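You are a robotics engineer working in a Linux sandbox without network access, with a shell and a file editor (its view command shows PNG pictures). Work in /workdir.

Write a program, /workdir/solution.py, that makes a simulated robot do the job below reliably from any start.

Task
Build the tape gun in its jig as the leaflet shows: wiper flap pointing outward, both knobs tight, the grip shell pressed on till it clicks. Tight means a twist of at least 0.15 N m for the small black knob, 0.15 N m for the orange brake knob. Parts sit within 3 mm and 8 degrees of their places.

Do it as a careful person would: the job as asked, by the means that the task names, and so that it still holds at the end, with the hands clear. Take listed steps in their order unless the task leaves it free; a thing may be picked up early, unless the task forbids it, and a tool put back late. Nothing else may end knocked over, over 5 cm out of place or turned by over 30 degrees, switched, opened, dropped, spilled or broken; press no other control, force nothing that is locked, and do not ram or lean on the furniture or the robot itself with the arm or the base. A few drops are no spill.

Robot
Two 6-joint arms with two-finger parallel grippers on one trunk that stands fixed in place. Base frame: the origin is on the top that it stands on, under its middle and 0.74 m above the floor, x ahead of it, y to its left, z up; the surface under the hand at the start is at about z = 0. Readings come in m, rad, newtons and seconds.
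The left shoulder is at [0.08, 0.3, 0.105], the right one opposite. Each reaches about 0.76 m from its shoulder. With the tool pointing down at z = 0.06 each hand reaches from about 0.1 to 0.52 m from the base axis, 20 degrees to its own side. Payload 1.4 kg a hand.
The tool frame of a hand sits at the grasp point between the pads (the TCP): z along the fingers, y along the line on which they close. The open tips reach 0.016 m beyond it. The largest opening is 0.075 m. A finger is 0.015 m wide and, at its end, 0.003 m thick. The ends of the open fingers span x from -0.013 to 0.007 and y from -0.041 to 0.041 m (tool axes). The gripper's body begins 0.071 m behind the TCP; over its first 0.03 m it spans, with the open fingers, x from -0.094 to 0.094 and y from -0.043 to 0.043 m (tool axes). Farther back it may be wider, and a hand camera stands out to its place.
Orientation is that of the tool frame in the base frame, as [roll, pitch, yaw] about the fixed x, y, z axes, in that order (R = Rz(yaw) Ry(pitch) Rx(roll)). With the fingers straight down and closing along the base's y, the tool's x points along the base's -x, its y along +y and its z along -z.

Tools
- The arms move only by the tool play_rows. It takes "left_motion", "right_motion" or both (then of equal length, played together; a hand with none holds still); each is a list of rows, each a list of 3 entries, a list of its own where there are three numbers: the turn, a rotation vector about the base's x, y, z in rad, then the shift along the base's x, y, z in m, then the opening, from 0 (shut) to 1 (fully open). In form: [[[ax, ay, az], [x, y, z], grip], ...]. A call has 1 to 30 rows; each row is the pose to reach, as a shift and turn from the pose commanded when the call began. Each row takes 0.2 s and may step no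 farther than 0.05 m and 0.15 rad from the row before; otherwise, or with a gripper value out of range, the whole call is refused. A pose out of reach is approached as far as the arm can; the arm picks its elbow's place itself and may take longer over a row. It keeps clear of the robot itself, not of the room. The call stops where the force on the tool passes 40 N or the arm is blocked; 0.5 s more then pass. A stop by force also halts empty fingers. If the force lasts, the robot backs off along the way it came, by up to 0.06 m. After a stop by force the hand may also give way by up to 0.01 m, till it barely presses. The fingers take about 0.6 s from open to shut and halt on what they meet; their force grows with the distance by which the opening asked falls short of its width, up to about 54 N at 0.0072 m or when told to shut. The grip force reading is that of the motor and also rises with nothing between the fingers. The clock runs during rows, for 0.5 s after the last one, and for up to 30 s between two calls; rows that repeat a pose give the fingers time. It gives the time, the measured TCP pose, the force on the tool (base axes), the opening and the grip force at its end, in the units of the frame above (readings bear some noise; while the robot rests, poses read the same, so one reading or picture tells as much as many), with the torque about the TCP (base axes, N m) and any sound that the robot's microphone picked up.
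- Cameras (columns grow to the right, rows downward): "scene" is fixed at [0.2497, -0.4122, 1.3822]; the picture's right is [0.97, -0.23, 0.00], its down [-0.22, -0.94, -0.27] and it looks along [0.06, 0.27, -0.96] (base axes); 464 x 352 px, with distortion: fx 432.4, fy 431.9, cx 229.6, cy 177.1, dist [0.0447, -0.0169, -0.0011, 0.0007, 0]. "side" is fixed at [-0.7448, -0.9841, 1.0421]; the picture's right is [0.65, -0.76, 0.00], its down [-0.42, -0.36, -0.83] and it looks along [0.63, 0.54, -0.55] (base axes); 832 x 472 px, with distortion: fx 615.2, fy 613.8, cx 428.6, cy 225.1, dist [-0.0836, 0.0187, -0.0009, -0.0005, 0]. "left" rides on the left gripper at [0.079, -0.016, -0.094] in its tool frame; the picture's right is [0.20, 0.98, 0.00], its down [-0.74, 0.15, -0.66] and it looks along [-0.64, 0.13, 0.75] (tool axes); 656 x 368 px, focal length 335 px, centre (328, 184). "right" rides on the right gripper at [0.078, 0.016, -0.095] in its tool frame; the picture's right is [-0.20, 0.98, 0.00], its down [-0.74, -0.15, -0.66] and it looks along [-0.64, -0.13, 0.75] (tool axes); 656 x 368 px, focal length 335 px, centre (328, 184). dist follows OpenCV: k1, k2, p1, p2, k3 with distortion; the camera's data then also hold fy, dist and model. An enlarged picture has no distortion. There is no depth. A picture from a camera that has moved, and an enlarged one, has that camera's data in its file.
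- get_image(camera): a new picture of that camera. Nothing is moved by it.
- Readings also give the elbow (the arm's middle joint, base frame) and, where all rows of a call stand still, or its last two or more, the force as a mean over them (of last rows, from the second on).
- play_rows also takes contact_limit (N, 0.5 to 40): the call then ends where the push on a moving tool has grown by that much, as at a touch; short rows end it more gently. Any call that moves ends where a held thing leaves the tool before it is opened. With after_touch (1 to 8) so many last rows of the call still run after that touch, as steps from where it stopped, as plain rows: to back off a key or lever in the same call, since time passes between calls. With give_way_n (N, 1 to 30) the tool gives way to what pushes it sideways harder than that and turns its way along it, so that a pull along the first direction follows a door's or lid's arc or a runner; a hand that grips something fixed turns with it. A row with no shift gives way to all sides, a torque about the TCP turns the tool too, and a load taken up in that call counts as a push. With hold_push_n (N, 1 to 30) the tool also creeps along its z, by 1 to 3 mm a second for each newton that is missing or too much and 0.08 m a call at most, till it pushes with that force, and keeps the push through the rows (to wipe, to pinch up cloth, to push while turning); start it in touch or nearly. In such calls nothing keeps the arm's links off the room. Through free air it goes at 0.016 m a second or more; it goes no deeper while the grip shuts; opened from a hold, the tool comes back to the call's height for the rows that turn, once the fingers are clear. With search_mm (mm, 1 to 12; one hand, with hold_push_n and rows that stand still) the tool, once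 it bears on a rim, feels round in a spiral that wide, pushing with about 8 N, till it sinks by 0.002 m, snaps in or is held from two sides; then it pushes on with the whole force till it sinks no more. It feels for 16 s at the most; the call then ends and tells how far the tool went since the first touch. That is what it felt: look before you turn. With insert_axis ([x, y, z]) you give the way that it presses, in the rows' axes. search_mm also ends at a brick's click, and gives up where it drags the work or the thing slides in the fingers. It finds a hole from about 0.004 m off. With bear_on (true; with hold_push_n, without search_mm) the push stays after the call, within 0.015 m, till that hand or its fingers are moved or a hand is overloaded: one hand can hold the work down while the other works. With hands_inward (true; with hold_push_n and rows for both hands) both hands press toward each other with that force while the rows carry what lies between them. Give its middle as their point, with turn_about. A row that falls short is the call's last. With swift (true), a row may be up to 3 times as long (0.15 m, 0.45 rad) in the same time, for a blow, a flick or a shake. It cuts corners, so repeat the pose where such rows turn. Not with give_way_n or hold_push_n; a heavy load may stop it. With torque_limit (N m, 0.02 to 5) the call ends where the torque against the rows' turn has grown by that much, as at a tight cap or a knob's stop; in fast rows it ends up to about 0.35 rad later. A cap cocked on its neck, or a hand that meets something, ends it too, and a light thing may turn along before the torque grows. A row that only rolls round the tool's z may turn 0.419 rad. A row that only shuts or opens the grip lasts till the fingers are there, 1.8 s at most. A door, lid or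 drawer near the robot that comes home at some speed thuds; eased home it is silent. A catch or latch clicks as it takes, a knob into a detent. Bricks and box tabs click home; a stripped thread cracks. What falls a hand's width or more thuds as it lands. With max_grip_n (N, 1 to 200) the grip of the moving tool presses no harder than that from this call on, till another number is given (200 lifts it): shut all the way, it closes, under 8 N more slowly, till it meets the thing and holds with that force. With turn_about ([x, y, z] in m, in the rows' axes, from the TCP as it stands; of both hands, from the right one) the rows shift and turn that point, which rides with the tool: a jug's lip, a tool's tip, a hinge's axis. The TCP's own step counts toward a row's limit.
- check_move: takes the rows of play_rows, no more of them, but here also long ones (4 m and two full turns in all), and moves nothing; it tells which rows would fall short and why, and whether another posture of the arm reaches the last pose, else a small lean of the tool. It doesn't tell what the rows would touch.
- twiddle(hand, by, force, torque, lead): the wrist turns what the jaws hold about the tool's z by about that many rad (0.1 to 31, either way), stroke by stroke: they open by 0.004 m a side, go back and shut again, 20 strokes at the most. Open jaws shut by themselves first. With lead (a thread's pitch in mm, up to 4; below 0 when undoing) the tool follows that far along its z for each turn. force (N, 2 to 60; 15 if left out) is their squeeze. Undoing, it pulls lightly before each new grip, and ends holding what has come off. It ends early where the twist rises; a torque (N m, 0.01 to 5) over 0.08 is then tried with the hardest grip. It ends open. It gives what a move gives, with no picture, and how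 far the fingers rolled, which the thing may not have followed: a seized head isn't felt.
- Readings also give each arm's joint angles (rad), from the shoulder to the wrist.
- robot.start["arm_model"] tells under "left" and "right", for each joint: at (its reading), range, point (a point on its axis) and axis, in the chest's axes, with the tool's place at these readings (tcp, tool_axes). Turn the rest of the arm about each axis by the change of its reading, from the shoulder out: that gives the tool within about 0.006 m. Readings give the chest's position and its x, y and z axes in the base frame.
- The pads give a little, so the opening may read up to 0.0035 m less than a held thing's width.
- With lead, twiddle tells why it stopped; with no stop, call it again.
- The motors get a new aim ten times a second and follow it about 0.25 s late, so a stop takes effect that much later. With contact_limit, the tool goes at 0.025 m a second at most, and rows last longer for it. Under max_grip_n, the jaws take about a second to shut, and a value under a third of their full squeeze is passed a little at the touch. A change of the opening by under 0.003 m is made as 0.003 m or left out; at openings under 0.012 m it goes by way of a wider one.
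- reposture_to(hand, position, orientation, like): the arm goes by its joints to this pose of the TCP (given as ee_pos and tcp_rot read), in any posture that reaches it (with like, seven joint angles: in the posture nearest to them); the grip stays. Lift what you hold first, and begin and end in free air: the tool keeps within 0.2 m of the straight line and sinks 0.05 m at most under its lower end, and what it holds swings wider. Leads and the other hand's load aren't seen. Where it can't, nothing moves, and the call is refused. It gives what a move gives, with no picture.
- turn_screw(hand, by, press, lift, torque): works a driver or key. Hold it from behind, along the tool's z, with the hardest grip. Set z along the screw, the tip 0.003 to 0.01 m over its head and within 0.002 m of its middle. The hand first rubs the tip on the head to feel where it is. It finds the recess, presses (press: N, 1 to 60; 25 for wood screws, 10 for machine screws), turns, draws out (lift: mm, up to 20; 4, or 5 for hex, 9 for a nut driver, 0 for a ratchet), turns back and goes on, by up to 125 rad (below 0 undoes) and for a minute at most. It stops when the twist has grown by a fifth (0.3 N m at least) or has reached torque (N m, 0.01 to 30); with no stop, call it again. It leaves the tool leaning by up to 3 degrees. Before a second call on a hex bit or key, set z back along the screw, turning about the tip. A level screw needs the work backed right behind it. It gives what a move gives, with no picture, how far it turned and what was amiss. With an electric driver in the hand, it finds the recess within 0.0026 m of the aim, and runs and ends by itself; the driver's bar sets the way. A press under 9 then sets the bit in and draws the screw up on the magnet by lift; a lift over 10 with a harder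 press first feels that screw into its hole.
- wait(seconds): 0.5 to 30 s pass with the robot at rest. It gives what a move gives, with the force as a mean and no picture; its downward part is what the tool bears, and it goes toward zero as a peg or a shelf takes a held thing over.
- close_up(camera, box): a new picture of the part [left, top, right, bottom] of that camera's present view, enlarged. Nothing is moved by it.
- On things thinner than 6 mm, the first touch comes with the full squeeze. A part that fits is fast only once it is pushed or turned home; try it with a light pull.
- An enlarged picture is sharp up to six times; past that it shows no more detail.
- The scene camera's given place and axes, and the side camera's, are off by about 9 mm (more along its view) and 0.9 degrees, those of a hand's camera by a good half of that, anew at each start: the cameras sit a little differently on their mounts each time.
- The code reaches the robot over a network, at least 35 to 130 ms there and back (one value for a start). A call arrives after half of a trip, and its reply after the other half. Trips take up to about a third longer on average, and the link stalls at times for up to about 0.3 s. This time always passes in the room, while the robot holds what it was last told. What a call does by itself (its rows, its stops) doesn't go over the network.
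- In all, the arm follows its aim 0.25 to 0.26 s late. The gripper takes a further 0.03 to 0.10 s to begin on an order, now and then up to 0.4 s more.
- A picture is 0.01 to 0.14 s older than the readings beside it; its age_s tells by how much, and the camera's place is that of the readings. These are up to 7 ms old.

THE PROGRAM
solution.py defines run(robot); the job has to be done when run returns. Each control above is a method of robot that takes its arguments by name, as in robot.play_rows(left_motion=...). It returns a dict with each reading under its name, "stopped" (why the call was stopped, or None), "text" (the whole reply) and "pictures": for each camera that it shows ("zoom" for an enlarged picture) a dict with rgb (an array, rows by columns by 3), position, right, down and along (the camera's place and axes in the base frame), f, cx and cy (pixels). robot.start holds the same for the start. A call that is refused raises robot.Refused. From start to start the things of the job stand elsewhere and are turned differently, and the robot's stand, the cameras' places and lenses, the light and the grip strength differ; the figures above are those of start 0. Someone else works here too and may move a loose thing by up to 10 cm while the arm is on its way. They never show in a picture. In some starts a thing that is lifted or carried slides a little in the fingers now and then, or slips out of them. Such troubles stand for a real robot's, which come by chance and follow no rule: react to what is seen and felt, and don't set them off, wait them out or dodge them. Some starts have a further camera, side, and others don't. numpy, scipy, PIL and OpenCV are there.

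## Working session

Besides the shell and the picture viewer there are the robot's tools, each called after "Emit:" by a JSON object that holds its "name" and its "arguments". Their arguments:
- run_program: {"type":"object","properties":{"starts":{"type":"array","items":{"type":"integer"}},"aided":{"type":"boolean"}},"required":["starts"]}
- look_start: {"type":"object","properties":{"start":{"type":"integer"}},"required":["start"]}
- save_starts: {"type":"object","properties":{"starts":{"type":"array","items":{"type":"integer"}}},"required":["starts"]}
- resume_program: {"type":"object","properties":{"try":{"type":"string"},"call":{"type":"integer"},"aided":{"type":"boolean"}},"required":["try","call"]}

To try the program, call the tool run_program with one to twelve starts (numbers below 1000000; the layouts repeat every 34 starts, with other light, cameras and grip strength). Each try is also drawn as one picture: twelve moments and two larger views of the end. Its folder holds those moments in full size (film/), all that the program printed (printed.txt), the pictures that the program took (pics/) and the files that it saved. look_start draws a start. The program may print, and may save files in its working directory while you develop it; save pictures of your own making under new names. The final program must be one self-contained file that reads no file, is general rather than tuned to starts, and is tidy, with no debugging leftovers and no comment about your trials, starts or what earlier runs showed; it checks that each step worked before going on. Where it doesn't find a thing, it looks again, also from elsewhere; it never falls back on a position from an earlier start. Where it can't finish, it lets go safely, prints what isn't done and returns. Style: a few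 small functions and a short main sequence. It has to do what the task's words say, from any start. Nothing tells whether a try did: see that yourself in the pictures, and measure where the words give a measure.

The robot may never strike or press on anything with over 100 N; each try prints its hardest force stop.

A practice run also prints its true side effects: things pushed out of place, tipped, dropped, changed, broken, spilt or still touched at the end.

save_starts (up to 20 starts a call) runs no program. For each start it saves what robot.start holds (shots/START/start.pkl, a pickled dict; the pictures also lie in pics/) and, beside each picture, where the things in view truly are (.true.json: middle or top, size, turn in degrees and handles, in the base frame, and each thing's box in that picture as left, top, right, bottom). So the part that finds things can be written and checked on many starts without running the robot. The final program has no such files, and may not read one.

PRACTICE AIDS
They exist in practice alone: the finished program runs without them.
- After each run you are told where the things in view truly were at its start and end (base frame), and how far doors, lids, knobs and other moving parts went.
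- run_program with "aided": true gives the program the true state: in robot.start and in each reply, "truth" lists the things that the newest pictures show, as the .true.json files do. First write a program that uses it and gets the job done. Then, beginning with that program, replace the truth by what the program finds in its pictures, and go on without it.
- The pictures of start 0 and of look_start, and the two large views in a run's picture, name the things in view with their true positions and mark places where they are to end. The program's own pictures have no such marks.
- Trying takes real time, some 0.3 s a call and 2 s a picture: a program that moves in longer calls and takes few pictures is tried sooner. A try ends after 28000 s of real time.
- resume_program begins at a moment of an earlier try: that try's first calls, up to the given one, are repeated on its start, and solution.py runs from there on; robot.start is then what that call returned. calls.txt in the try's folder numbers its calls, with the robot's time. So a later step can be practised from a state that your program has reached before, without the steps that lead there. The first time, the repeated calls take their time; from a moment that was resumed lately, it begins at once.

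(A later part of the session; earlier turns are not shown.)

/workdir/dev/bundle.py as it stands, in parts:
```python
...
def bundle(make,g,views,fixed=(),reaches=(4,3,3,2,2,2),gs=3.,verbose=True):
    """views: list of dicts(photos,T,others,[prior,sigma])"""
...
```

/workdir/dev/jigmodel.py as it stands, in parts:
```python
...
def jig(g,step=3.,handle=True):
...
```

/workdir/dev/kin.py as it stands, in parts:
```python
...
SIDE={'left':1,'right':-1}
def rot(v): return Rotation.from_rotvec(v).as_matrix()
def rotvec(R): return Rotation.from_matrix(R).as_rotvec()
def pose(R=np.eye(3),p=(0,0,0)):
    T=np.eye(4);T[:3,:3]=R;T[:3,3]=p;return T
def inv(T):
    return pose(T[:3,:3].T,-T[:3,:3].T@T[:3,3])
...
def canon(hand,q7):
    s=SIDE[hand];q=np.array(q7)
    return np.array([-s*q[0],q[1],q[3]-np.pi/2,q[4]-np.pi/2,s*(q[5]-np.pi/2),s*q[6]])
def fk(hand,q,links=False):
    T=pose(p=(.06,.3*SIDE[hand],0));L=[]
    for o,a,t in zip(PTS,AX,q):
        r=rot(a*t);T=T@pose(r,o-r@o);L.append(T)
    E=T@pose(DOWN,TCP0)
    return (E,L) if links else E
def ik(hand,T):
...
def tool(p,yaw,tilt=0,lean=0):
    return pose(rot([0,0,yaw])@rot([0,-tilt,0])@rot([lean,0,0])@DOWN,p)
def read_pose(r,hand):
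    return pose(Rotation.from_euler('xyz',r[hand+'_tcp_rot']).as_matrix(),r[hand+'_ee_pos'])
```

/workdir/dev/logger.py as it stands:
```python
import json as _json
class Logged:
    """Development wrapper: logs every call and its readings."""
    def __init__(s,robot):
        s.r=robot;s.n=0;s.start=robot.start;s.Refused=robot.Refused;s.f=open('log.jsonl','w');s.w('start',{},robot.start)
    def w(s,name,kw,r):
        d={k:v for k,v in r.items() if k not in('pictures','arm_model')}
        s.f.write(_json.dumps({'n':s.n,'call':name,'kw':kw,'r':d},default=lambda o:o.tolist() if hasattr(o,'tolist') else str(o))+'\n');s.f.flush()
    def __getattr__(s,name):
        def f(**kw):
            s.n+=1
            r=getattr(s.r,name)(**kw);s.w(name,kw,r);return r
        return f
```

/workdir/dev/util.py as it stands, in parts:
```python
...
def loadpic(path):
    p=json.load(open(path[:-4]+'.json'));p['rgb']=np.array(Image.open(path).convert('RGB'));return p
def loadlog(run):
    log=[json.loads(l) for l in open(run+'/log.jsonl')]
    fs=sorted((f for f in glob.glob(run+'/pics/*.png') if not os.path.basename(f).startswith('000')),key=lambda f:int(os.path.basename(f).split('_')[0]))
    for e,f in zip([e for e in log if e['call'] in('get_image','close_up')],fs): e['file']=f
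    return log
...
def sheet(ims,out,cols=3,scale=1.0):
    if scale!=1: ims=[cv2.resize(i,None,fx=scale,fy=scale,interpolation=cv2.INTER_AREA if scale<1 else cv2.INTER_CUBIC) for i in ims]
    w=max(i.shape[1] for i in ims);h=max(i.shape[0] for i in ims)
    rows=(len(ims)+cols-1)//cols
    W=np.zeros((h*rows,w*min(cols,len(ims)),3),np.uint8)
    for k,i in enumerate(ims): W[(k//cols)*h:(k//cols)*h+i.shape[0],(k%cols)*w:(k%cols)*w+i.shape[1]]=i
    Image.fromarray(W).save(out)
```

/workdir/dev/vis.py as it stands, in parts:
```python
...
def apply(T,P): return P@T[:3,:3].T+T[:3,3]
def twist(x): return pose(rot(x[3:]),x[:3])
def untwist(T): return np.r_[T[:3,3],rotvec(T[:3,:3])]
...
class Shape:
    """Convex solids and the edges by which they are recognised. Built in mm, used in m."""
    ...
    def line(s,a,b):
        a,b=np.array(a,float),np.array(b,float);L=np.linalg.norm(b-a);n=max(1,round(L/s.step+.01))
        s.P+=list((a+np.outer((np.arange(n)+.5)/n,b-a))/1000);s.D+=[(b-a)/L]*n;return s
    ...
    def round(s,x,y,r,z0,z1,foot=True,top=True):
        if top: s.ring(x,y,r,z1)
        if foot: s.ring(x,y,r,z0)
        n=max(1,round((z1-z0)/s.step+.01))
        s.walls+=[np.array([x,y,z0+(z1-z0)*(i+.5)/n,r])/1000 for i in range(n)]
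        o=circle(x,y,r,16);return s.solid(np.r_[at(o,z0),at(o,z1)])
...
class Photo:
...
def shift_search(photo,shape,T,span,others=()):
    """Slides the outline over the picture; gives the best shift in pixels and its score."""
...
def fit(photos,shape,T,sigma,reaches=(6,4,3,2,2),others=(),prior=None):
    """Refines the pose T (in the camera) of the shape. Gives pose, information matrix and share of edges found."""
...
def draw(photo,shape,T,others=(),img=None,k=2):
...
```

View /workdir/view/a.png

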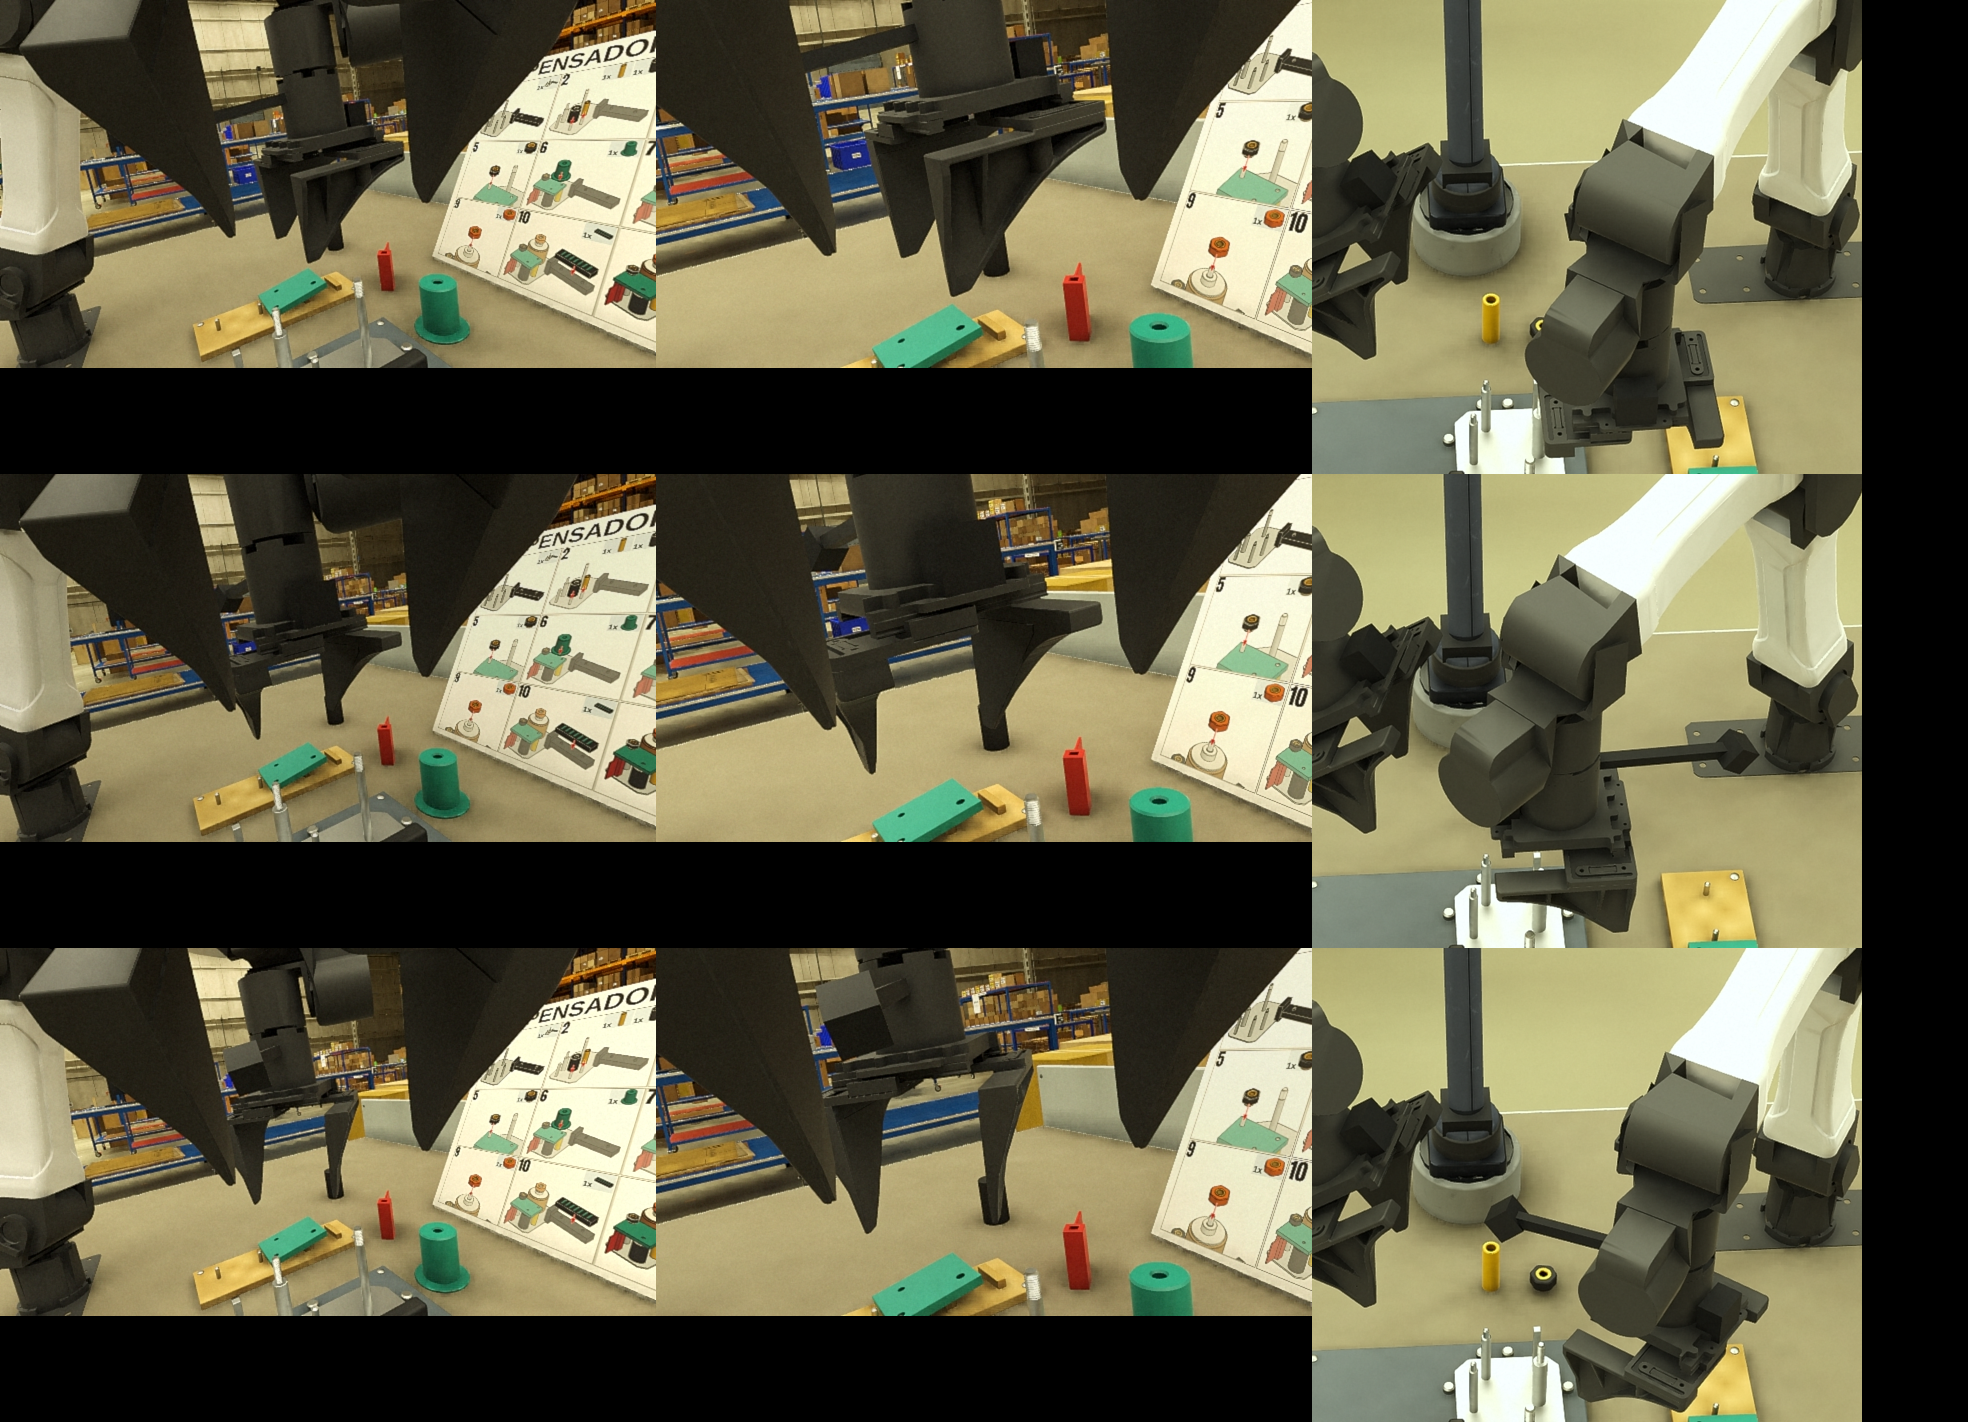

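```bash
cd /workdir; cat > dev/exp4.py <<'E'
def rpy(T): return Rotation.from_matrix(T[:3,:3]).as_euler('xyz').tolist()
def run(robot):
    robot=Logged(robot)
    fc=np.array([t for t in robot.start['truth'] if 'frame' in t['name']][0]['centre']);fc[2]=0
    def go(hand,T): return robot.reposture_to(hand=hand,position=T[:3,3].tolist(),orientation=rpy(T))
    go('right',tool([.25,-.38,.17],-.4,.3))
    T=tool(fc+[-.04,.06,.12],-.8,.2)
    go('left',T);q0=ik('left',T);cur=[fk('left',q0)]
    def play(qs,tag):
        rows=[]
        for q in qs:
            E=fk('left',q);rows.append([rotvec(E[:3,:3]@cur[0][:3,:3].T).tolist(),(E[:3,3]-cur[0][:3,3]).tolist(),1])
        cur[0]=E
        robot.play_rows(left_motion=rows);robot.get_image(camera='left')
        robot.w('note',dict(tag=tag,dq=qs[-1]-q0),{})
    robot.wait(seconds=.5);robot.get_image(camera='left');robot.w('note',dict(tag='first',dq=q0*0),{})
    for a in [4,8,12,16,20,24,20,16,12,8,4,0,-4,-8,-12,-16,-20,-24,-20,-16,-12,-8,-4,0,4,8,12]:
        play([q0+a/1000*np.array([1,1,-1,1,1,1])]*2,'tri')
    rng=np.random.default_rng(0)
    v=np.array([1,1,-1,1,-1,1.])
    for tag,amp,n,hold in (('d1',.02,28,1),('d2',.016,14,2),('d3',.016,10,3)):
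        for i in range(8):
            q=q0+rng.normal(0,.006,6)
            play([q+v*amp*(1-k/(n-1))*(-1)**k for k in range(n) for _ in range(hold)],tag)
E
cat dev/kin.py dev/logger.py dev/exp4.py > solution.py
```

```text
(no output)
```

Emit:
{"name": "run_program", "arguments": {"starts": [10,1], "aided": true}}

```text
start 10: the program ran to its end; ended at 186 s after 106 calls; force stops 0; side effects: none; picture: runs/009_start10/film.png
truly, at the start (base frame, m): pressure roller middle [0.463, 0.324, 0.025], turned -163.0 degrees; guide roller middle [0.126, 0.015, 0.025], turned 43.0 degrees; tape wiper middle [0.453, 0.156, 0.025], turned -135.0 degrees; roller cover middle [0.329, 0.194, 0.019], turned -91.0 degrees; tape hub middle [0.432, 0.045, 0.026], turned 23.0 degrees; small tape roll middle [0.429, -0.188, 0.024], turned -99.0 degrees; retaining disc middle [0.21, -0.217, 0.007], turned 167.0 degrees; small black knob middle [0.128, 0.061, 0.008], turned 51.0 degrees; orange brake knob middle [0.467, -0.258, 0.008], turned -146.0 degrees; grip shell middle [0.467, -0.371, 0.008], turned 141.0 degrees; tape gun frame middle [0.294, -0.034, 0.053], turned 0.0 degrees; tape gun leaflet middle [0.629, -0.045, 0.133], turned -93.0 degrees
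truly, at the end (base frame, m): pressure roller middle [0.463, 0.324, 0.025], turned -163.0 degrees; guide roller middle [0.126, 0.015, 0.025], turned 43.0 degrees; tape wiper middle [0.453, 0.156, 0.025], turned -135.0 degrees; roller cover middle [0.329, 0.194, 0.019], turned -91.0 degrees; tape hub middle [0.432, 0.045, 0.026], turned 23.0 degrees; small tape roll middle [0.429, -0.188, 0.024], turned -99.0 degrees; retaining disc middle [0.21, -0.217, 0.007], turned 167.0 degrees; small black knob middle [0.128, 0.061, 0.008], turned 51.0 degrees; orange brake knob middle [0.467, -0.258, 0.008], turned -146.0 degrees; grip shell middle [0.467, -0.371, 0.008], turned 141.0 degrees; tape gun frame middle [0.294, -0.034, 0.053], turned 0.0 degrees; tape gun leaflet middle [0.629, -0.045, 0.133], turned -93.0 degrees

start 1: the program ran to its end; ended at 184 s after 106 calls; force stops 0; side effects: none; picture: runs/009_start1/film.png
truly, at the start (base frame, m): pressure roller middle [0.165, 0.076, 0.025], turned 37.0 degrees; guide roller middle [0.44, 0.339, 0.025], turned 33.0 degrees; tape wiper middle [0.204, 0.0, 0.025], turned 94.0 degrees; roller cover middle [0.413, 0.24, 0.02], turned -90.0 degrees; tape hub middle [0.221, -0.097, 0.026], turned 104.0 degrees; small tape roll middle [0.509, -0.273, 0.024], turned 87.0 degrees; retaining disc middle [0.481, -0.102, 0.007], turned 69.0 degrees; small black knob middle [0.462, 0.047, 0.008], turned 114.0 degrees; orange brake knob middle [0.468, 0.11, 0.008], turned 55.0 degrees; grip shell middle [0.406, -0.218, 0.008], turned 114.0 degrees; tape gun frame middle [0.344, 0.016, 0.053], turned 0.0 degrees; tape gun leaflet middle [0.653, 0.126, 0.133], turned -96.0 degrees
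truly, at the end (base frame, m): pressure roller middle [0.165, 0.076, 0.025], turned 37.0 degrees; guide roller middle [0.44, 0.339, 0.025], turned 33.0 degrees; tape wiper middle [0.204, 0.0, 0.025], turned 94.0 degrees; roller cover middle [0.413, 0.24, 0.02], turned -90.0 degrees; tape hub middle [0.221, -0.097, 0.026], turned 104.0 degrees; small tape roll middle [0.509, -0.273, 0.024], turned 87.0 degrees; retaining disc middle [0.481, -0.102, 0.007], turned 69.0 degrees; small black knob middle [0.462, 0.047, 0.008], turned 114.0 degrees; orange brake knob middle [0.468, 0.11, 0.008], turned 55.0 degrees; grip shell middle [0.406, -0.218, 0.008], turned 114.0 degrees; tape gun frame middle [0.344, 0.016, 0.053], turned 0.0 degrees; tape gun leaflet middle [0.653, 0.126, 0.133], turned -96.0 degrees
```

```bash
cd /workdir; cat > dev/t.py <<'E'
import sys;sys.path.insert(0,'dev')
from util import *
from jigmodel import *
out=pickle.load(open('dev/jigposes.pkl','rb'))
g,Ts=pickle.load(open('dev/jigfit2.pkl','rb'));S=jig(g)
for st,c in (('start10',(.294,-.034,0)),('start1',(.344,.016,0))):
  m=[v[3] for f,v in out.items() if st+'/' in f and 'left' in f][0]
  log=loadlog('runs/009_'+st);T=None;first=None;R={}
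  for k,e in enumerate(log):
    if e['call']=='note':
        ph=Photo(loadpic(log[k-1]['file']));ph.blocked=m
        if T is None:
            T0=inv(ph.T)@pose(p=c);best=None
            for roll in (-.06,-.03,0,.03,.06):
                T1=pose(rot([0,0,roll]))@T0
                d,sc=shift_search(ph,S,T1,45)
                if best is None or sc>best[0]: best=(sc,pose(rot([-d[1]/ph.f,d[0]/ph.f,0]))@T1)
            T=best[1]
        T,H,q,n=fit([ph],S,T,[.01]*3+[.05]*3,(14,10,8,6,5,4,3,3,2,2))
        r=log[k-2]['r'];Mn=twist(np.array([.0781,-.0163,-.095,-.5994,-.4877,1.304]))
        qt=ik('left',pose(p=c)@inv(T)@inv(Mn));qr=ik('left',read_pose(r,'left'))
        if first is None: first=(qt,ik('left',tool(np.array(c)+[-.04,.06,.12],-.8,.2)));first=(qt-qr+first[1],first[1])
        f=lambda v:' '.join(f'{x*1000:5.1f}' for x in v)
        dq=np.array(e['kw']['dq']);tag=e['kw']['tag']
        if tag in('tri','first') : print(f(dq[:1]),'| read-cmd',f(qr-first[1]-dq),'| true-cmd',f(qt-first[0]-dq))
        else: R.setdefault(tag,[]).append(np.r_[qr-first[1]-dq,qt-first[0]-dq,(fk('left',qt)-fk('left',first[0]+dq))[:3,3]])
  for t,v in R.items(): print(t,'mean',f(np.mean(v,0)),'\n    std',f(np.std(v,0)))
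E
python3 dev/t.py
```

```text
 -0.0 | read-cmd   1.7   7.6  -2.9  -2.3 -12.3  -6.1 | true-cmd   1.7   7.6  -2.9  -2.3 -12.3  -6.1
  4.0 | read-cmd  -3.8   4.3  -0.5  -1.2  -0.5   0.3 | true-cmd  -2.7   3.8   1.0  -1.7  -1.5  -0.2
  8.0 | read-cmd  -3.7   1.6   1.9  -3.0  -5.0  -4.7 | true-cmd  -5.6  -0.3   5.0  -4.5  -5.4  -5.0
 12.0 | read-cmd  -2.7   0.8  -3.2   2.5  -6.4  -2.7 | true-cmd  -4.4   0.7  -3.3   3.7  -8.0  -4.0
 16.0 | read-cmd  -5.8  -2.6  -0.9  -0.3  -3.0   0.3 | true-cmd  -8.7  -3.1   0.8  -0.4  -1.9   2.1
 20.0 | read-cmd  -3.7  -3.7   1.9  -2.6  -5.4  -2.7 | true-cmd  -7.1  -3.5   3.0  -2.4  -4.9  -0.9
 24.0 | read-cmd  -4.6  -7.3   7.0  -7.7  -7.9   1.0 | true-cmd  -7.3  -6.7   6.0  -5.4  -7.8   2.5
 20.0 | read-cmd  -2.7   0.0  -0.4  -1.4  -2.3   5.3 | true-cmd  -3.4  -0.2   0.9  -1.9  -3.6   5.7
 16.0 | read-cmd   1.6   3.5  -3.3   1.7   0.4   2.1 | true-cmd   0.8   3.9  -2.6   1.6  -0.1   2.4
 12.0 | read-cmd   4.0   5.5   0.4  -0.8  -0.5   0.7 | true-cmd   4.7   4.8   1.6  -0.8   2.3   2.2
  8.0 | read-cmd   2.8   8.2  -3.3   3.9   2.5   4.9 | true-cmd   4.8   7.6  -0.8   2.6   4.8   6.1
  4.0 | read-cmd  -1.3   7.7  -5.2   5.8   4.1   3.0 | true-cmd  -0.1   7.8  -4.1   6.0   6.3   4.8
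  0.0 | read-cmd   2.2   8.0  -6.4   5.8   1.5   5.3 | true-cmd   3.7   6.0  -3.3   4.0   4.7   7.4
 -4.0 | read-cmd   2.1   9.3  -5.5   8.3   3.9   1.5 | true-cmd   4.8   9.0  -4.3   7.8   5.8   2.2
 -8.0 | read-cmd  -1.1   3.4   1.7   1.3   3.7   3.6 | true-cmd   1.5   3.9   1.3   1.8   4.4   4.6
-12.0 | read-cmd   0.4   6.8  -2.8   5.8   4.2   5.1 | true-cmd   1.8   7.3  -1.9   4.9   6.6   6.3
-16.0 | read-cmd   1.3  -2.1   5.5  -2.0   4.9   3.9 | true-cmd   3.1  -2.0   6.6  -3.4   8.9   3.4
-20.0 | read-cmd  -1.3   0.5   4.5  -2.3   3.9   6.5 | true-cmd   1.5   1.6   3.8  -1.4   5.4   6.3
-24.0 | read-cmd   1.7   6.1  -2.3   4.1   1.0   2.7 | true-cmd   3.4   5.0   0.4   2.0   4.4   3.9
-20.0 | read-cmd  -1.9   0.4   1.9   0.1   1.0   2.2 | true-cmd  -1.2   0.4   3.1  -0.6   4.6   1.3
-16.0 | read-cmd  -2.9  -2.5   5.2  -2.1  -0.8   0.3 | true-cmd  -5.2  -3.7   7.1  -3.0   0.6  -0.0
-12.0 | read-cmd  -2.5  -2.9   1.2  -1.4  -2.3  -1.3 | true-cmd  -5.3  -3.7   1.5  -1.0  -1.0  -0.7
 -8.0 | read-cmd  -1.0  -4.3   3.6  -4.1  -4.5  -4.7 | true-cmd  -3.7  -6.8   6.5  -5.8  -3.7  -4.5
 -4.0 | read-cmd  -1.6  -6.2   4.9  -4.0  -5.0  -4.1 | true-cmd  -4.1  -7.6   6.5  -4.4  -4.8  -3.8
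  0.0 | read-cmd  -0.3  -7.6   7.2  -6.8  -8.1  -2.5 | true-cmd  -3.2  -9.7   9.9  -8.5  -7.4  -2.8
  4.0 | read-cmd  -2.1  -3.3   3.5  -1.6  -6.7  -7.4 | true-cmd  -4.8  -5.6   6.3  -2.9  -5.7  -5.9
  8.0 | read-cmd  -3.3  -4.3   3.4  -3.0  -8.1  -3.3 | true-cmd  -6.7  -5.1   4.3  -2.1  -6.7  -1.6
 12.0 | read-cmd  -1.1  -8.5   8.3  -6.1  -7.5  -3.4 | true-cmd  -3.4  -9.0   8.6  -6.3  -7.0  -2.5
d1 mean  -0.9   2.0  -0.2   1.1   1.7   0.2   3.5  -3.4   9.2  -6.8  -1.6  -7.9   0.7   1.3  -1.3 
    std   1.0   2.1   1.9   1.8   1.8   1.6  12.7  11.7  20.6  19.5  14.3  24.9   2.1   2.2   1.7
d2 mean  -0.8   1.0   2.0  -0.6   1.6   1.2   3.2  -4.5  14.7 -14.5   0.6  -0.1   0.9   0.8  -2.3 
    std   2.2   1.9   4.0   3.0   2.2   1.5  12.1  14.1  31.2  35.2   7.0   5.7   2.9   1.4   3.5
d3 mean  -0.3   2.2   1.2  -0.8   2.0   1.2  -4.4  10.2  -9.0   3.4   4.1   6.0  -0.0  -1.9  -0.9 
    std   1.4   1.3   3.4   3.0   1.5   1.9   6.2  16.1  20.6   9.5   1.6   8.9   0.5   4.0   0.8
 -0.0 | read-cmd   0.0   6.3  -2.6  -0.4  -7.4   5.2 | true-cmd   0.0   6.3  -2.6  -0.4  -7.4   5.2
  4.0 | read-cmd  -2.2   2.4   2.1  -4.5  -4.5   0.5 | true-cmd  -1.5   3.0   1.3  -3.6  -5.2  -1.0
  8.0 | read-cmd  -3.0  -1.9   7.2  -5.7  -0.4   0.2 | true-cmd  -2.2  -2.4   7.2  -6.0  -0.8  -2.1
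 12.0 | read-cmd  -1.3  -1.2  -0.0  -2.1  -3.3  -3.6 | true-cmd  -0.9  -0.6  -1.5  -1.3  -3.2  -3.4
 16.0 | read-cmd  -1.8  -4.3   3.5  -0.8  -4.5  -5.1 | true-cmd  -1.3  -5.1   3.1  -0.5  -5.4  -7.0
 20.0 | read-cmd  -0.6  -2.2   2.9  -1.2  -5.5  -4.4 | true-cmd   0.2  -3.1   3.0  -1.5  -7.2  -4.7
 24.0 | read-cmd  -1.5  -1.3   0.5  -0.9  -0.9  -0.7 | true-cmd  -1.2  -0.6  -2.8   1.8  -2.1  -1.2
 20.0 | read-cmd  -1.2   4.1  -4.9   4.0   3.0   3.0 | true-cmd   2.7   3.5  -6.9   5.9   2.0   3.0
 16.0 | read-cmd   0.9   5.5  -1.3   1.1   3.8   5.9 | true-cmd   6.5   5.4  -1.9   1.8   4.1   4.5
 12.0 | read-cmd   1.2  11.0  -6.4   6.7   5.6   2.7 | true-cmd   7.0   9.6  -5.0   5.6   6.4   2.3
  8.0 | read-cmd   2.3   6.8  -3.0   2.8   3.8   4.8 | true-cmd   7.3   6.9  -3.4   2.7   5.4   4.4
  4.0 | read-cmd   0.5   8.4  -4.9   5.0   6.6   2.6 | true-cmd   6.4  10.6  -8.0   7.4   7.8   2.2
  0.0 | read-cmd  -0.9   5.8  -3.5   3.4   6.9   5.1 | true-cmd   5.3   6.5  -5.5   4.6   7.0   3.9
 -4.0 | read-cmd  -1.2   5.9  -2.8   3.7   8.5   7.5 | true-cmd   4.0   6.3  -3.1   3.7   9.5   7.1
 -8.0 | read-cmd   1.1   0.8   2.9  -1.3   2.5   0.6 | true-cmd   5.1   1.2   2.8  -1.2   5.8   1.2
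-12.0 | read-cmd  -1.6   4.8  -0.7   2.3   6.7   5.2 | true-cmd   3.3   4.4  -0.1   2.3   9.5   5.4
-16.0 | read-cmd  -1.9   9.5  -6.1   7.0   8.5   8.6 | true-cmd   2.5   9.1  -6.2   7.7  11.9   8.7
-20.0 | read-cmd  -1.5   6.5  -3.0   4.3   7.7   6.3 | true-cmd   3.4   5.9  -1.0   2.2   9.4   5.1
-24.0 | read-cmd  -0.2   4.2  -1.1   1.3   4.4   2.4 | true-cmd   4.0   3.6   0.3  -0.4   7.1   2.9
-20.0 | read-cmd  -2.3  -0.9   4.5  -2.3   1.7  -0.5 | true-cmd  -0.2  -1.4   5.5  -3.8   3.5  -0.2
-16.0 | read-cmd  -4.1  -5.2   7.3  -7.1  -0.6  -0.8 | true-cmd  -3.8  -5.0   7.6  -7.1  -0.5  -3.0
-12.0 | read-cmd  -1.7  -4.8   5.5  -3.8  -2.6  -2.3 | true-cmd  -1.2  -6.1   6.6  -4.8  -3.1  -5.1
 -8.0 | read-cmd  -3.2  -3.0   0.8  -0.0  -4.7   0.9 | true-cmd  -2.9  -4.5   2.7  -1.7  -3.8  -0.6
 -4.0 | read-cmd  -0.7  -3.4  -1.2   1.3  -6.9  -4.7 | true-cmd  -0.6  -4.2   0.8  -1.2  -6.8  -4.9
  0.0 | read-cmd  -2.4  -0.3  -2.0   1.8  -7.9  -6.0 | true-cmd  -1.5  -2.3  -1.0   0.9  -8.3  -7.4
  4.0 | read-cmd  -2.6  -6.4   3.8  -3.5  -2.3  -3.0 | true-cmd  -2.2  -6.2   3.0  -3.1  -2.7  -4.3
  8.0 | read-cmd  -1.9  -5.9   4.6  -3.9  -5.2  -2.9 | true-cmd  -0.8  -7.2   5.1  -4.4  -5.8  -3.9
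 12.0 | read-cmd   1.9  -4.9   3.7  -2.9  -9.1  -7.7 | true-cmd   1.4  -6.3   4.3  -3.6  -9.8  -8.0
d1 mean  -0.6   2.1  -2.0   2.5   0.2  -0.1   0.2  -0.9   0.5   2.2   1.8  -8.4   0.0   1.0   0.3 
    std   1.4   1.4   3.3   3.1   1.5   2.1  16.6  10.1  31.9  40.3  11.9  20.1   4.2   1.9   5.3
d2 mean  -0.5   0.6  -0.2   0.1   0.6   0.3   7.7   4.6  -2.8  -2.2  -2.7  -0.2   2.4   0.7  -0.8 
    std   0.9   1.9   2.9   3.2   1.2   2.9  13.3  12.6   6.3   7.2  10.5   2.6   4.2   0.3   2.6
d3 mean  -0.4   0.5  -1.0   2.3   1.3   2.4  -4.1  18.6 -25.2  22.5   6.1  18.4  -0.1  -1.4   0.5 
    std   0.6   0.9   1.2   1.6   1.4   1.6  19.0  25.7  32.0  27.6  20.3  31.7   3.2   3.7   4.3
```

```bash
cd /workdir; python3 - <<'E'
s=open('dev/t.py').read()
s=s.replace("        if T is None:\n","        if 1:\n").replace("        if tag in('tri','first') : print(f(dq[:1]),'| read-cmd',f(qr-first[1]-dq),'| true-cmd',f(qt-first[0]-dq))\n","        qr=canon('left',r['left_joint angles'])\n        if tag in('tri','first') : pass\n")
open('dev/t.py','w').write(s)
E
python3 dev/t.py
```

```text
d1 mean  -0.5   1.5   0.6   1.0   1.9   0.5  -1.1   1.0   1.7   0.2   3.5   1.1  -0.1   0.5  -0.8 
    std   1.0   1.9   2.0   2.0   1.3   2.0   1.0   2.0   2.0   2.0   1.2   1.9   0.4   0.3   0.5
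d2 mean  -0.5   1.3   1.8  -0.3   1.6   0.9  -1.3   0.6   2.9  -1.0   2.8   1.8  -0.3   0.4  -0.9 
    std   2.2   2.2   4.4   3.4   2.1   1.2   1.3   2.1   4.2   2.9   2.1   1.2   0.3   0.6   0.8
d3 mean  -0.3   2.4   1.0  -0.1   1.9   1.2  -0.9   1.7   2.2  -1.0   3.4   1.8   0.0   0.3  -1.1 
    std   1.4   2.0   4.0   3.2   1.3   1.6   1.3   1.8   4.1   3.4   1.3   1.7   0.4   0.5   0.8
d1 mean  -0.8   2.0  -2.3   2.5   0.4   0.4   1.9   1.4  -1.8   2.1   1.1  -0.5   0.5   0.7   0.0 
    std   1.2   0.7   2.8   2.5   1.2   1.2   1.1   0.9   2.7   2.3   1.0   1.8   0.3   0.3   0.6
d2 mean   0.0   0.2  -1.3   0.1   0.5   0.4   2.8   0.0  -0.4   0.1   1.1  -0.3   0.8   0.8   0.1 
    std   1.1   1.6   2.1   2.2   1.3   3.2   1.1   1.6   1.8   2.0   1.0   2.7   0.4   0.3   0.4
d3 mean  -0.3   1.0  -1.6   3.2   1.3   2.0   2.3   0.4  -1.4   2.5   2.1   1.7   0.5   0.9   0.3 
    std   0.5   1.2   1.7   1.9   1.3   1.2   0.7   1.4   2.4   2.0   0.8   1.2   0.2   0.3   0.3
```

```bash
cd /workdir; cat > dev/t.py <<'E'
import sys;sys.path.insert(0,'dev')
from util import *
log=loadlog('runs/007_start10')
L=[(e['file'],log[k-1]['r']) for k,e in enumerate(log) if 'file' in e][-12:]
ims=[]
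for f,r in L:
    h='left' if 'left' in f else 'right';print(f,r[h+'_opening'],r[h+'_grasp_force'])
for i in (0,3,6,11):
    im=loadpic(L[i][0])['rgb'];im=((im/255.)**.55*255).astype(np.uint8);im=cv2.resize(im,None,fx=1.5,fy=1.5,interpolation=cv2.INTER_CUBIC)
    for x in range(0,656,50): cv2.line(im,(int(x*1.5),0),(int(x*1.5),8),(255,0,0));cv2.putText(im,str(x),(int(x*1.5)+2,18),0,.4,(255,0,0))
    for y in range(0,368,50): cv2.line(im,(0,int(y*1.5)),(8,int(y*1.5)),(255,0,0));cv2.putText(im,str(y),(10,int(y*1.5)+4),0,.4,(255,0,0))
    ims.append(im)
sheet(ims,'view/a.png',2)
E
python3 dev/t.py
```

```text
runs/007_start10/pics/103_left.png 0.075 0.1
runs/007_start10/pics/105_left.png 0.0599 0.0
runs/007_start10/pics/108_left.png 0.0451 0.1
runs/007_start10/pics/110_left.png 0.03 0.1
runs/007_start10/pics/112_left.png 0.0151 0.3
runs/007_start10/pics/114_left.png 0.0 44.5
runs/007_start10/pics/116_right.png 0.075 0.1
runs/007_start10/pics/119_right.png 0.0599 0.1
runs/007_start10/pics/121_right.png 0.0451 0.0
runs/007_start10/pics/123_right.png 0.03 0.0
runs/007_start10/pics/125_right.png 0.0151 0.1
runs/007_start10/pics/127_right.png 0.0 44.0
```

View /workdir/view/a.png

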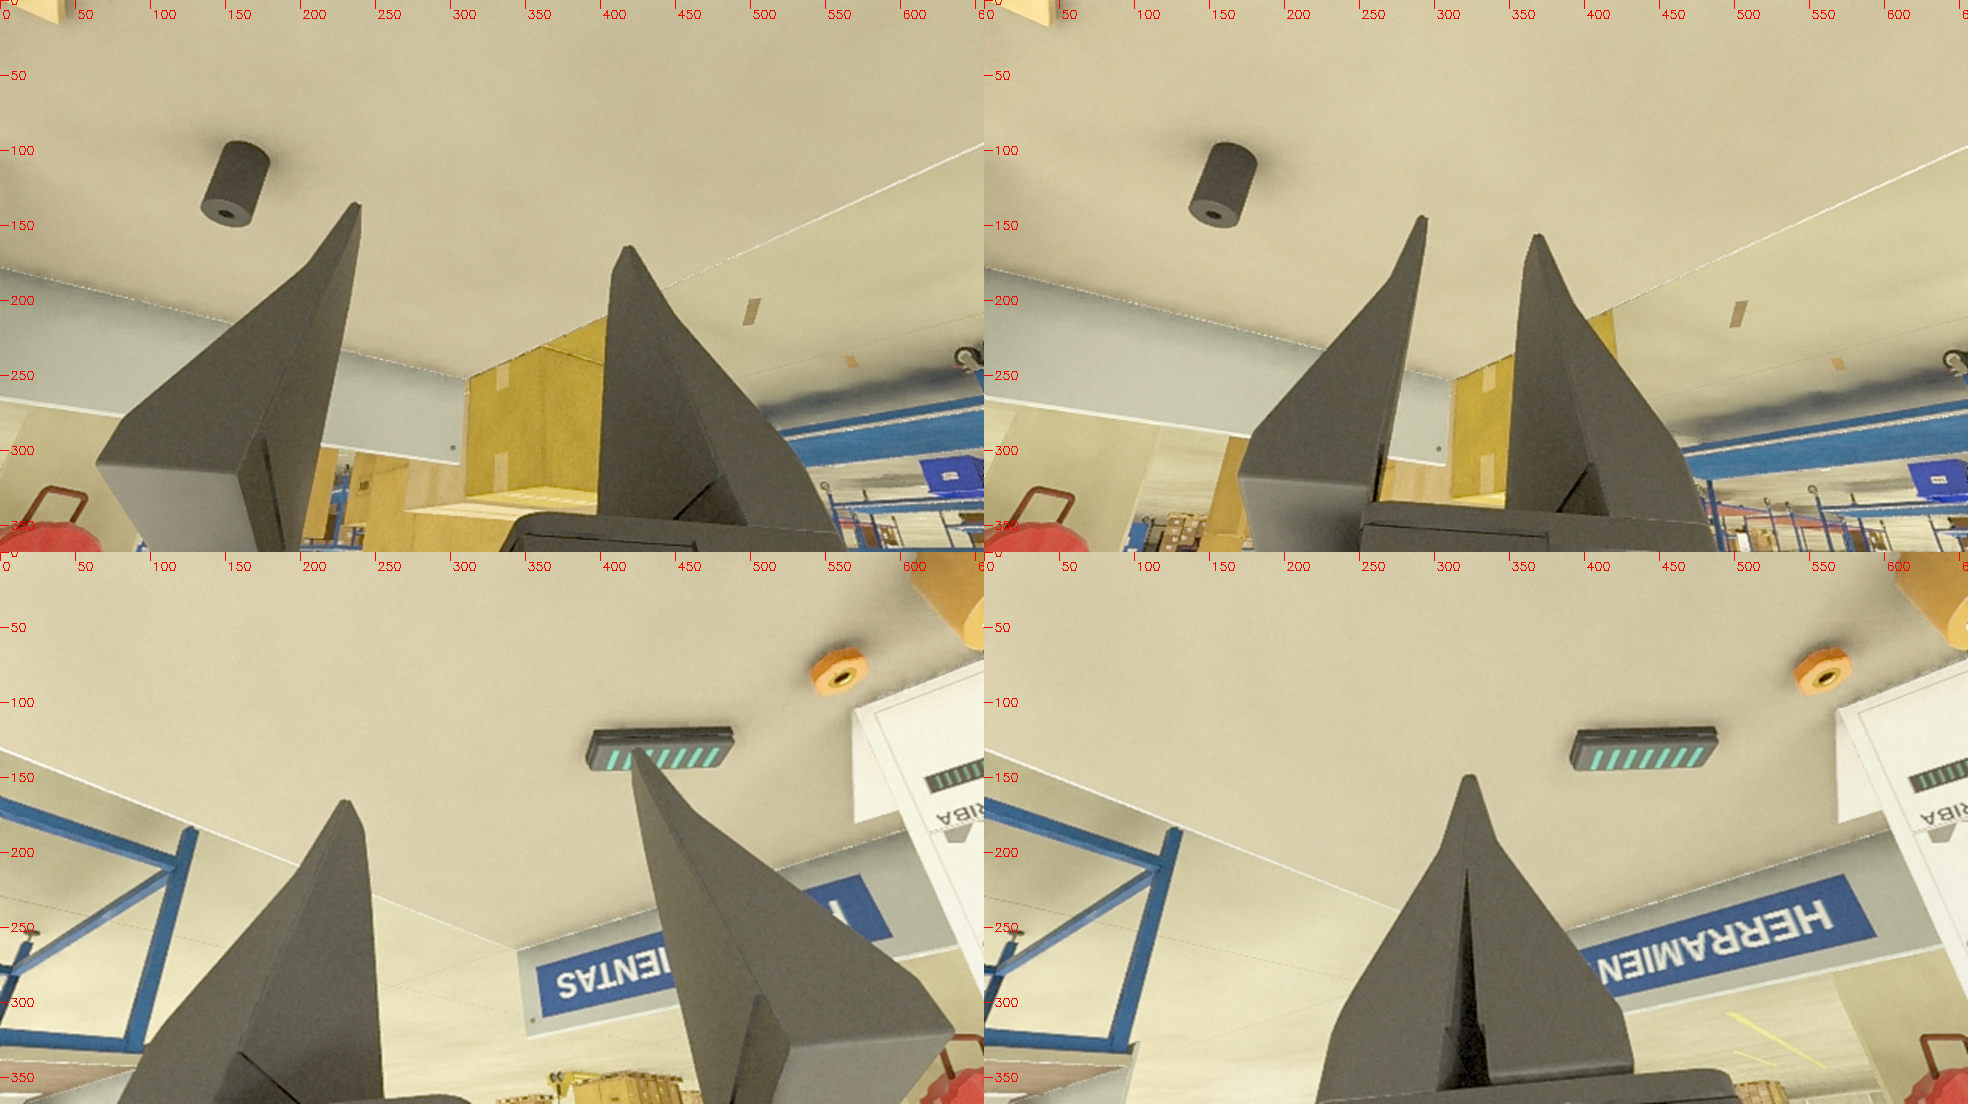

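```bash
cd /workdir; cat > dev/t.py <<'E'
import sys;sys.path.insert(0,'dev')
from util import *
from vis import *
from scipy.optimize import least_squares
MN={'left':twist(np.array([.078,-.016,-.095,-.5995,-.4875,1.304])),'right':twist(np.array([.078,.016,-.0958,-.5155,-.6326,1.6897]))}
M={'left':MN['left']@twist(np.r_[-.0023,-.0037,-.0091,np.radians([-.4,.5,.5])]),'right':MN['right']@twist(np.r_[.0002,-.0018,.0015,np.radians([.6,.1,.1])])}
obs={'A':[('left',-1,75,234,136),('left',-1,30,290,144),('left',1,75,423,164),('left',1,30,373,157),('right',-1,75,226,166),('right',1,75,428,132)],
'E':[('left',-1,75,240,137),('left',-1,30,296,144),('left',1,75,416,164),('left',1,30,367,156),('right',-1,75,234,166),('right',1,75,421,133)],
'B':[('left',-1,75,203,178),('left',-1,30,272,183),('left',1,75,450,210),('left',1,30,394,204),('right',-1,75,202,211),('right',1,75,466,175)],
'C':[('left',-1,75,83,279),('left',-1,30,180,292),('left',1,75,530,300),('left',1,30,462,291),('right',-1,75,110,305),('right',1,75,622,284)],
'D':[('left',-1,75,64,309),('left',-1,30,170,319),('right',1,75,646,317)],
'F':[('left',1,75,408,183),('left',1,30,360,176),('right',-1,75,242,185)],
'I':[('left',-1,75,157,316),('left',-1,30,254,324),('right',1,75,540,331)],}
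for k,L in obs.items():
    def res(p):
        o=[]
        for h,s,op,u,v in L:
            Q=apply(inv(M[h]),np.array([p[0],s*(p[1]+op/2),p[2]])/1000);o+=list(Q[:2]/Q[2]*334.8+(328,184)-(u,v))
        return o
    s=least_squares(res,[0,0,0.]);print(k,s.x.round(1),s.fun.round(0))
for h,s,op,u,v in [('left',1,75,398,344),('left',1,30,348,341),('right',-1,75,256,364),('left',-1,75,189,368),('left',-1,75,225,230)]:
    d=M[h][:3,:3]@[(u-328)/334.8,(v-184)/334.8,1];o=M[h][:3,3];print((o+d*(s*op/2000-o[1])/d[1])*1000)
E
python3 dev/t.py
```

```text
A [ 5.9  2.8 14.9] [ 1. -0.  0.  0. -0.  2.  0.  1.  1. -1.  1. -2.]
E [ 4.6  0.5 16.6] [ 1. -0. -0.  2.  0.  1.  0.  1.  0. -2.  1. -1.]
B [ 3.8  8.3 -9.4] [ 2. -2. -3.  2. -2.  1. -1. -1. -3.  3. -2. -3.]
C [ -4.3  31.3 -44.6] [  3. -11.  -8. -15.   1.  12.   7.  15.  -4.  22. -19. -13.]
D [  8.   24.6 -62.4] [-2. -0.  1. -1. -1.  1.]
F [-3.3 -0.8 12.7] [ 1.  1.  0.  0.  1. -1.]
I [  7.9   5.8 -62.5] [-4.  1.  1.  1. -2. -2.]
[-45.9616  37.5    -39.8725]
[-41.538   15.     -42.2332]
[-47.5217 -37.5    -41.1917]
[-21.1117 -37.5    -62.4364]
[-15.9142 -37.5    -15.883 ]
```

```bash
cd /workdir; cat > dev/fingerfit.py <<'E'
import sys;sys.path.insert(0,'dev')
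from util import *
from bundle import *
MN={'left':twist(np.array([.078,-.016,-.095,-.5995,-.4875,1.304])),'right':twist(np.array([.078,.016,-.0958,-.5155,-.6326,1.6897]))}
F0=dict(ax=5.5,ay=2.8,az=15.5,ex=5,ey=.3,ez=16,bx=4.5,by=8.3,bz=-9.4,cx=6,cy=17,cz=-40,fx=-3.3,fz=12.7,gx=-35,gz=-27)
def fingers(g,op=75):
    s=Shape(1.5)
    for k in (-1,1):
        V=[(g['cx'],g['cy'],g['cz']),(g['bx'],g['by'],g['bz']),(g['ax'],g['ay'],g['az']),(g['ex'],g['ey'],g['ez']),(g['fx'],0,g['fz']),(g['gx'],0,g['gz'])]
        V=[(x,k*(y+op/2),z) for x,y,z in V]
        for i,(a,b) in enumerate(zip(V,V[1:])):
            s.step=(3,1.5,.6,1.5,3)[i];s.line(a,b)
    return s
if __name__=='__main__':
    S=fingers(F0);views=[]
    for st in range(40):
        for h in SIDE:
            ph=Photo(loadpic(f'shots/{st}/pics/000_{h}.png'));T0=inv(MN[h]);best=None
            for dz in (-.015,-.01,-.005,0,.005,.01,.015):
                T=pose(p=(0,0,dz))@T0;d,sc=shift_search(ph,S,T,40)
                if best is None or sc>best[0]: best=(sc,pose(p=np.r_[d/ph.f*.12,0])@T)
            T,H,q,n=fit([ph],S,best[1],[.006]*3+[.007]*3,(8,6,4,3,3),prior=T0)
            views.append(dict(photos=[ph],T=T,prior=T0,sigma=[.005]*3+[.006]*3,q=q))
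    print(np.array([v['q'] for v in views]).round(2))
    g,sd=bundle(fingers,F0,views,fixed=('cz','gz'),reaches=(4,3,3,3,2,2,2,2,2,2),gs=1.)
    print(', '.join(f'{k}={v:.2f}' for k,v in g.items()));print({k:round(v,2) for k,v in sd.items()})
    for h in (0,1):
        e=np.array([untwist(inv(v['prior'])@v['T']) for v in views[h::2]]);print(e.mean(0)*1000,e.std(0)*1000)
    print(untwist(views[20]['prior']@inv(views[20]['T'])),untwist(views[21]['prior']@inv(views[21]['T'])),untwist(views[2]['prior']@inv(views[2]['T'])),untwist(views[3]['prior']@inv(views[3]['T'])),sep='\n')
    S=fingers(g)
    sheet([draw(v['photos'][0],S,v['T'],k=3)[200:800,400:1600] for v in views[:4]],'view/a.png',2,.8)
E
python3 dev/fingerfit.py
```

```text
[0.61 0.65 0.59 0.67 0.65 0.62 0.64 0.65 0.61 0.62 0.57 0.62 0.6  0.66 0.61 0.64 0.58 0.52 0.63 0.59 0.56 0.64 0.63 0.6  0.55 0.59 0.62 0.6  0.62 0.65 0.66 0.61 0.53
 0.64 0.61 0.62 0.65 0.59 0.6  0.6  0.6  0.6  0.67 0.61 0.59 0.6  0.62 0.62 0.66 0.61 0.63 0.45 0.63 0.61 0.63 0.57 0.68 0.63 0.6  0.63 0.64 0.67 0.67 0.65 0.59 0.6
 0.64 0.67 0.63 0.62 0.64 0.59 0.62 0.54 0.62 0.65 0.58 0.64 0.6  0.65]
4 0.625 2.869 bz
3 0.883 0.947 bz
3 0.955 0.417 bz
3 0.96 0.219 bz
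2 0.96 0.233 cy
2 0.957 0.096 cx
2 0.955 0.051 cx
2 0.954 0.035 cx
2 0.953 0.024 cx
2 0.953 0.018 cx
ax=6.17, ay=2.31, az=13.93, ex=5.16, ey=-0.13, ez=13.97, bx=6.48, by=7.07, bz=-13.80, cx=7.04, cy=17.45, cz=-40.00, fx=-6.97, fz=13.88, gx=-37.06, gz=-27.00
{'ax': np.float64(0.34), 'ay': np.float64(0.05), 'az': np.float64(0.38), 'ex': np.float64(0.35), 'ey': np.float64(0.07), 'ez': np.float64(0.4), 'bx': np.float64(0.34), 'by': np.float64(0.06), 'bz': np.float64(0.39), 'cx': np.float64(0.36), 'cy': np.float64(0.22), 'fx': np.float64(0.35), 'fz': np.float64(0.37), 'gx': np.float64(0.41)}
[-0.1627  0.6273  0.5399 -1.1442  0.3608 -0.5864] [4.8974 3.6623 5.2521 5.0892 3.5178 3.784 ]
[ 0.1191 -0.9042 -0.5442  1.5989 -0.3599 -0.863 ] [3.9384 2.8576 4.6141 4.4847 3.6354 3.4675]
[-0.0012 -0.002  -0.0096 -0.0036  0.002   0.0102]
[ 0.0005 -0.0014  0.0005  0.0074  0.0013  0.0057]
[-0.0021  0.0002  0.0039  0.003  -0.0008 -0.0016]
[ 0.0031  0.0023  0.0049 -0.0075  0.0029  0.0123]
```

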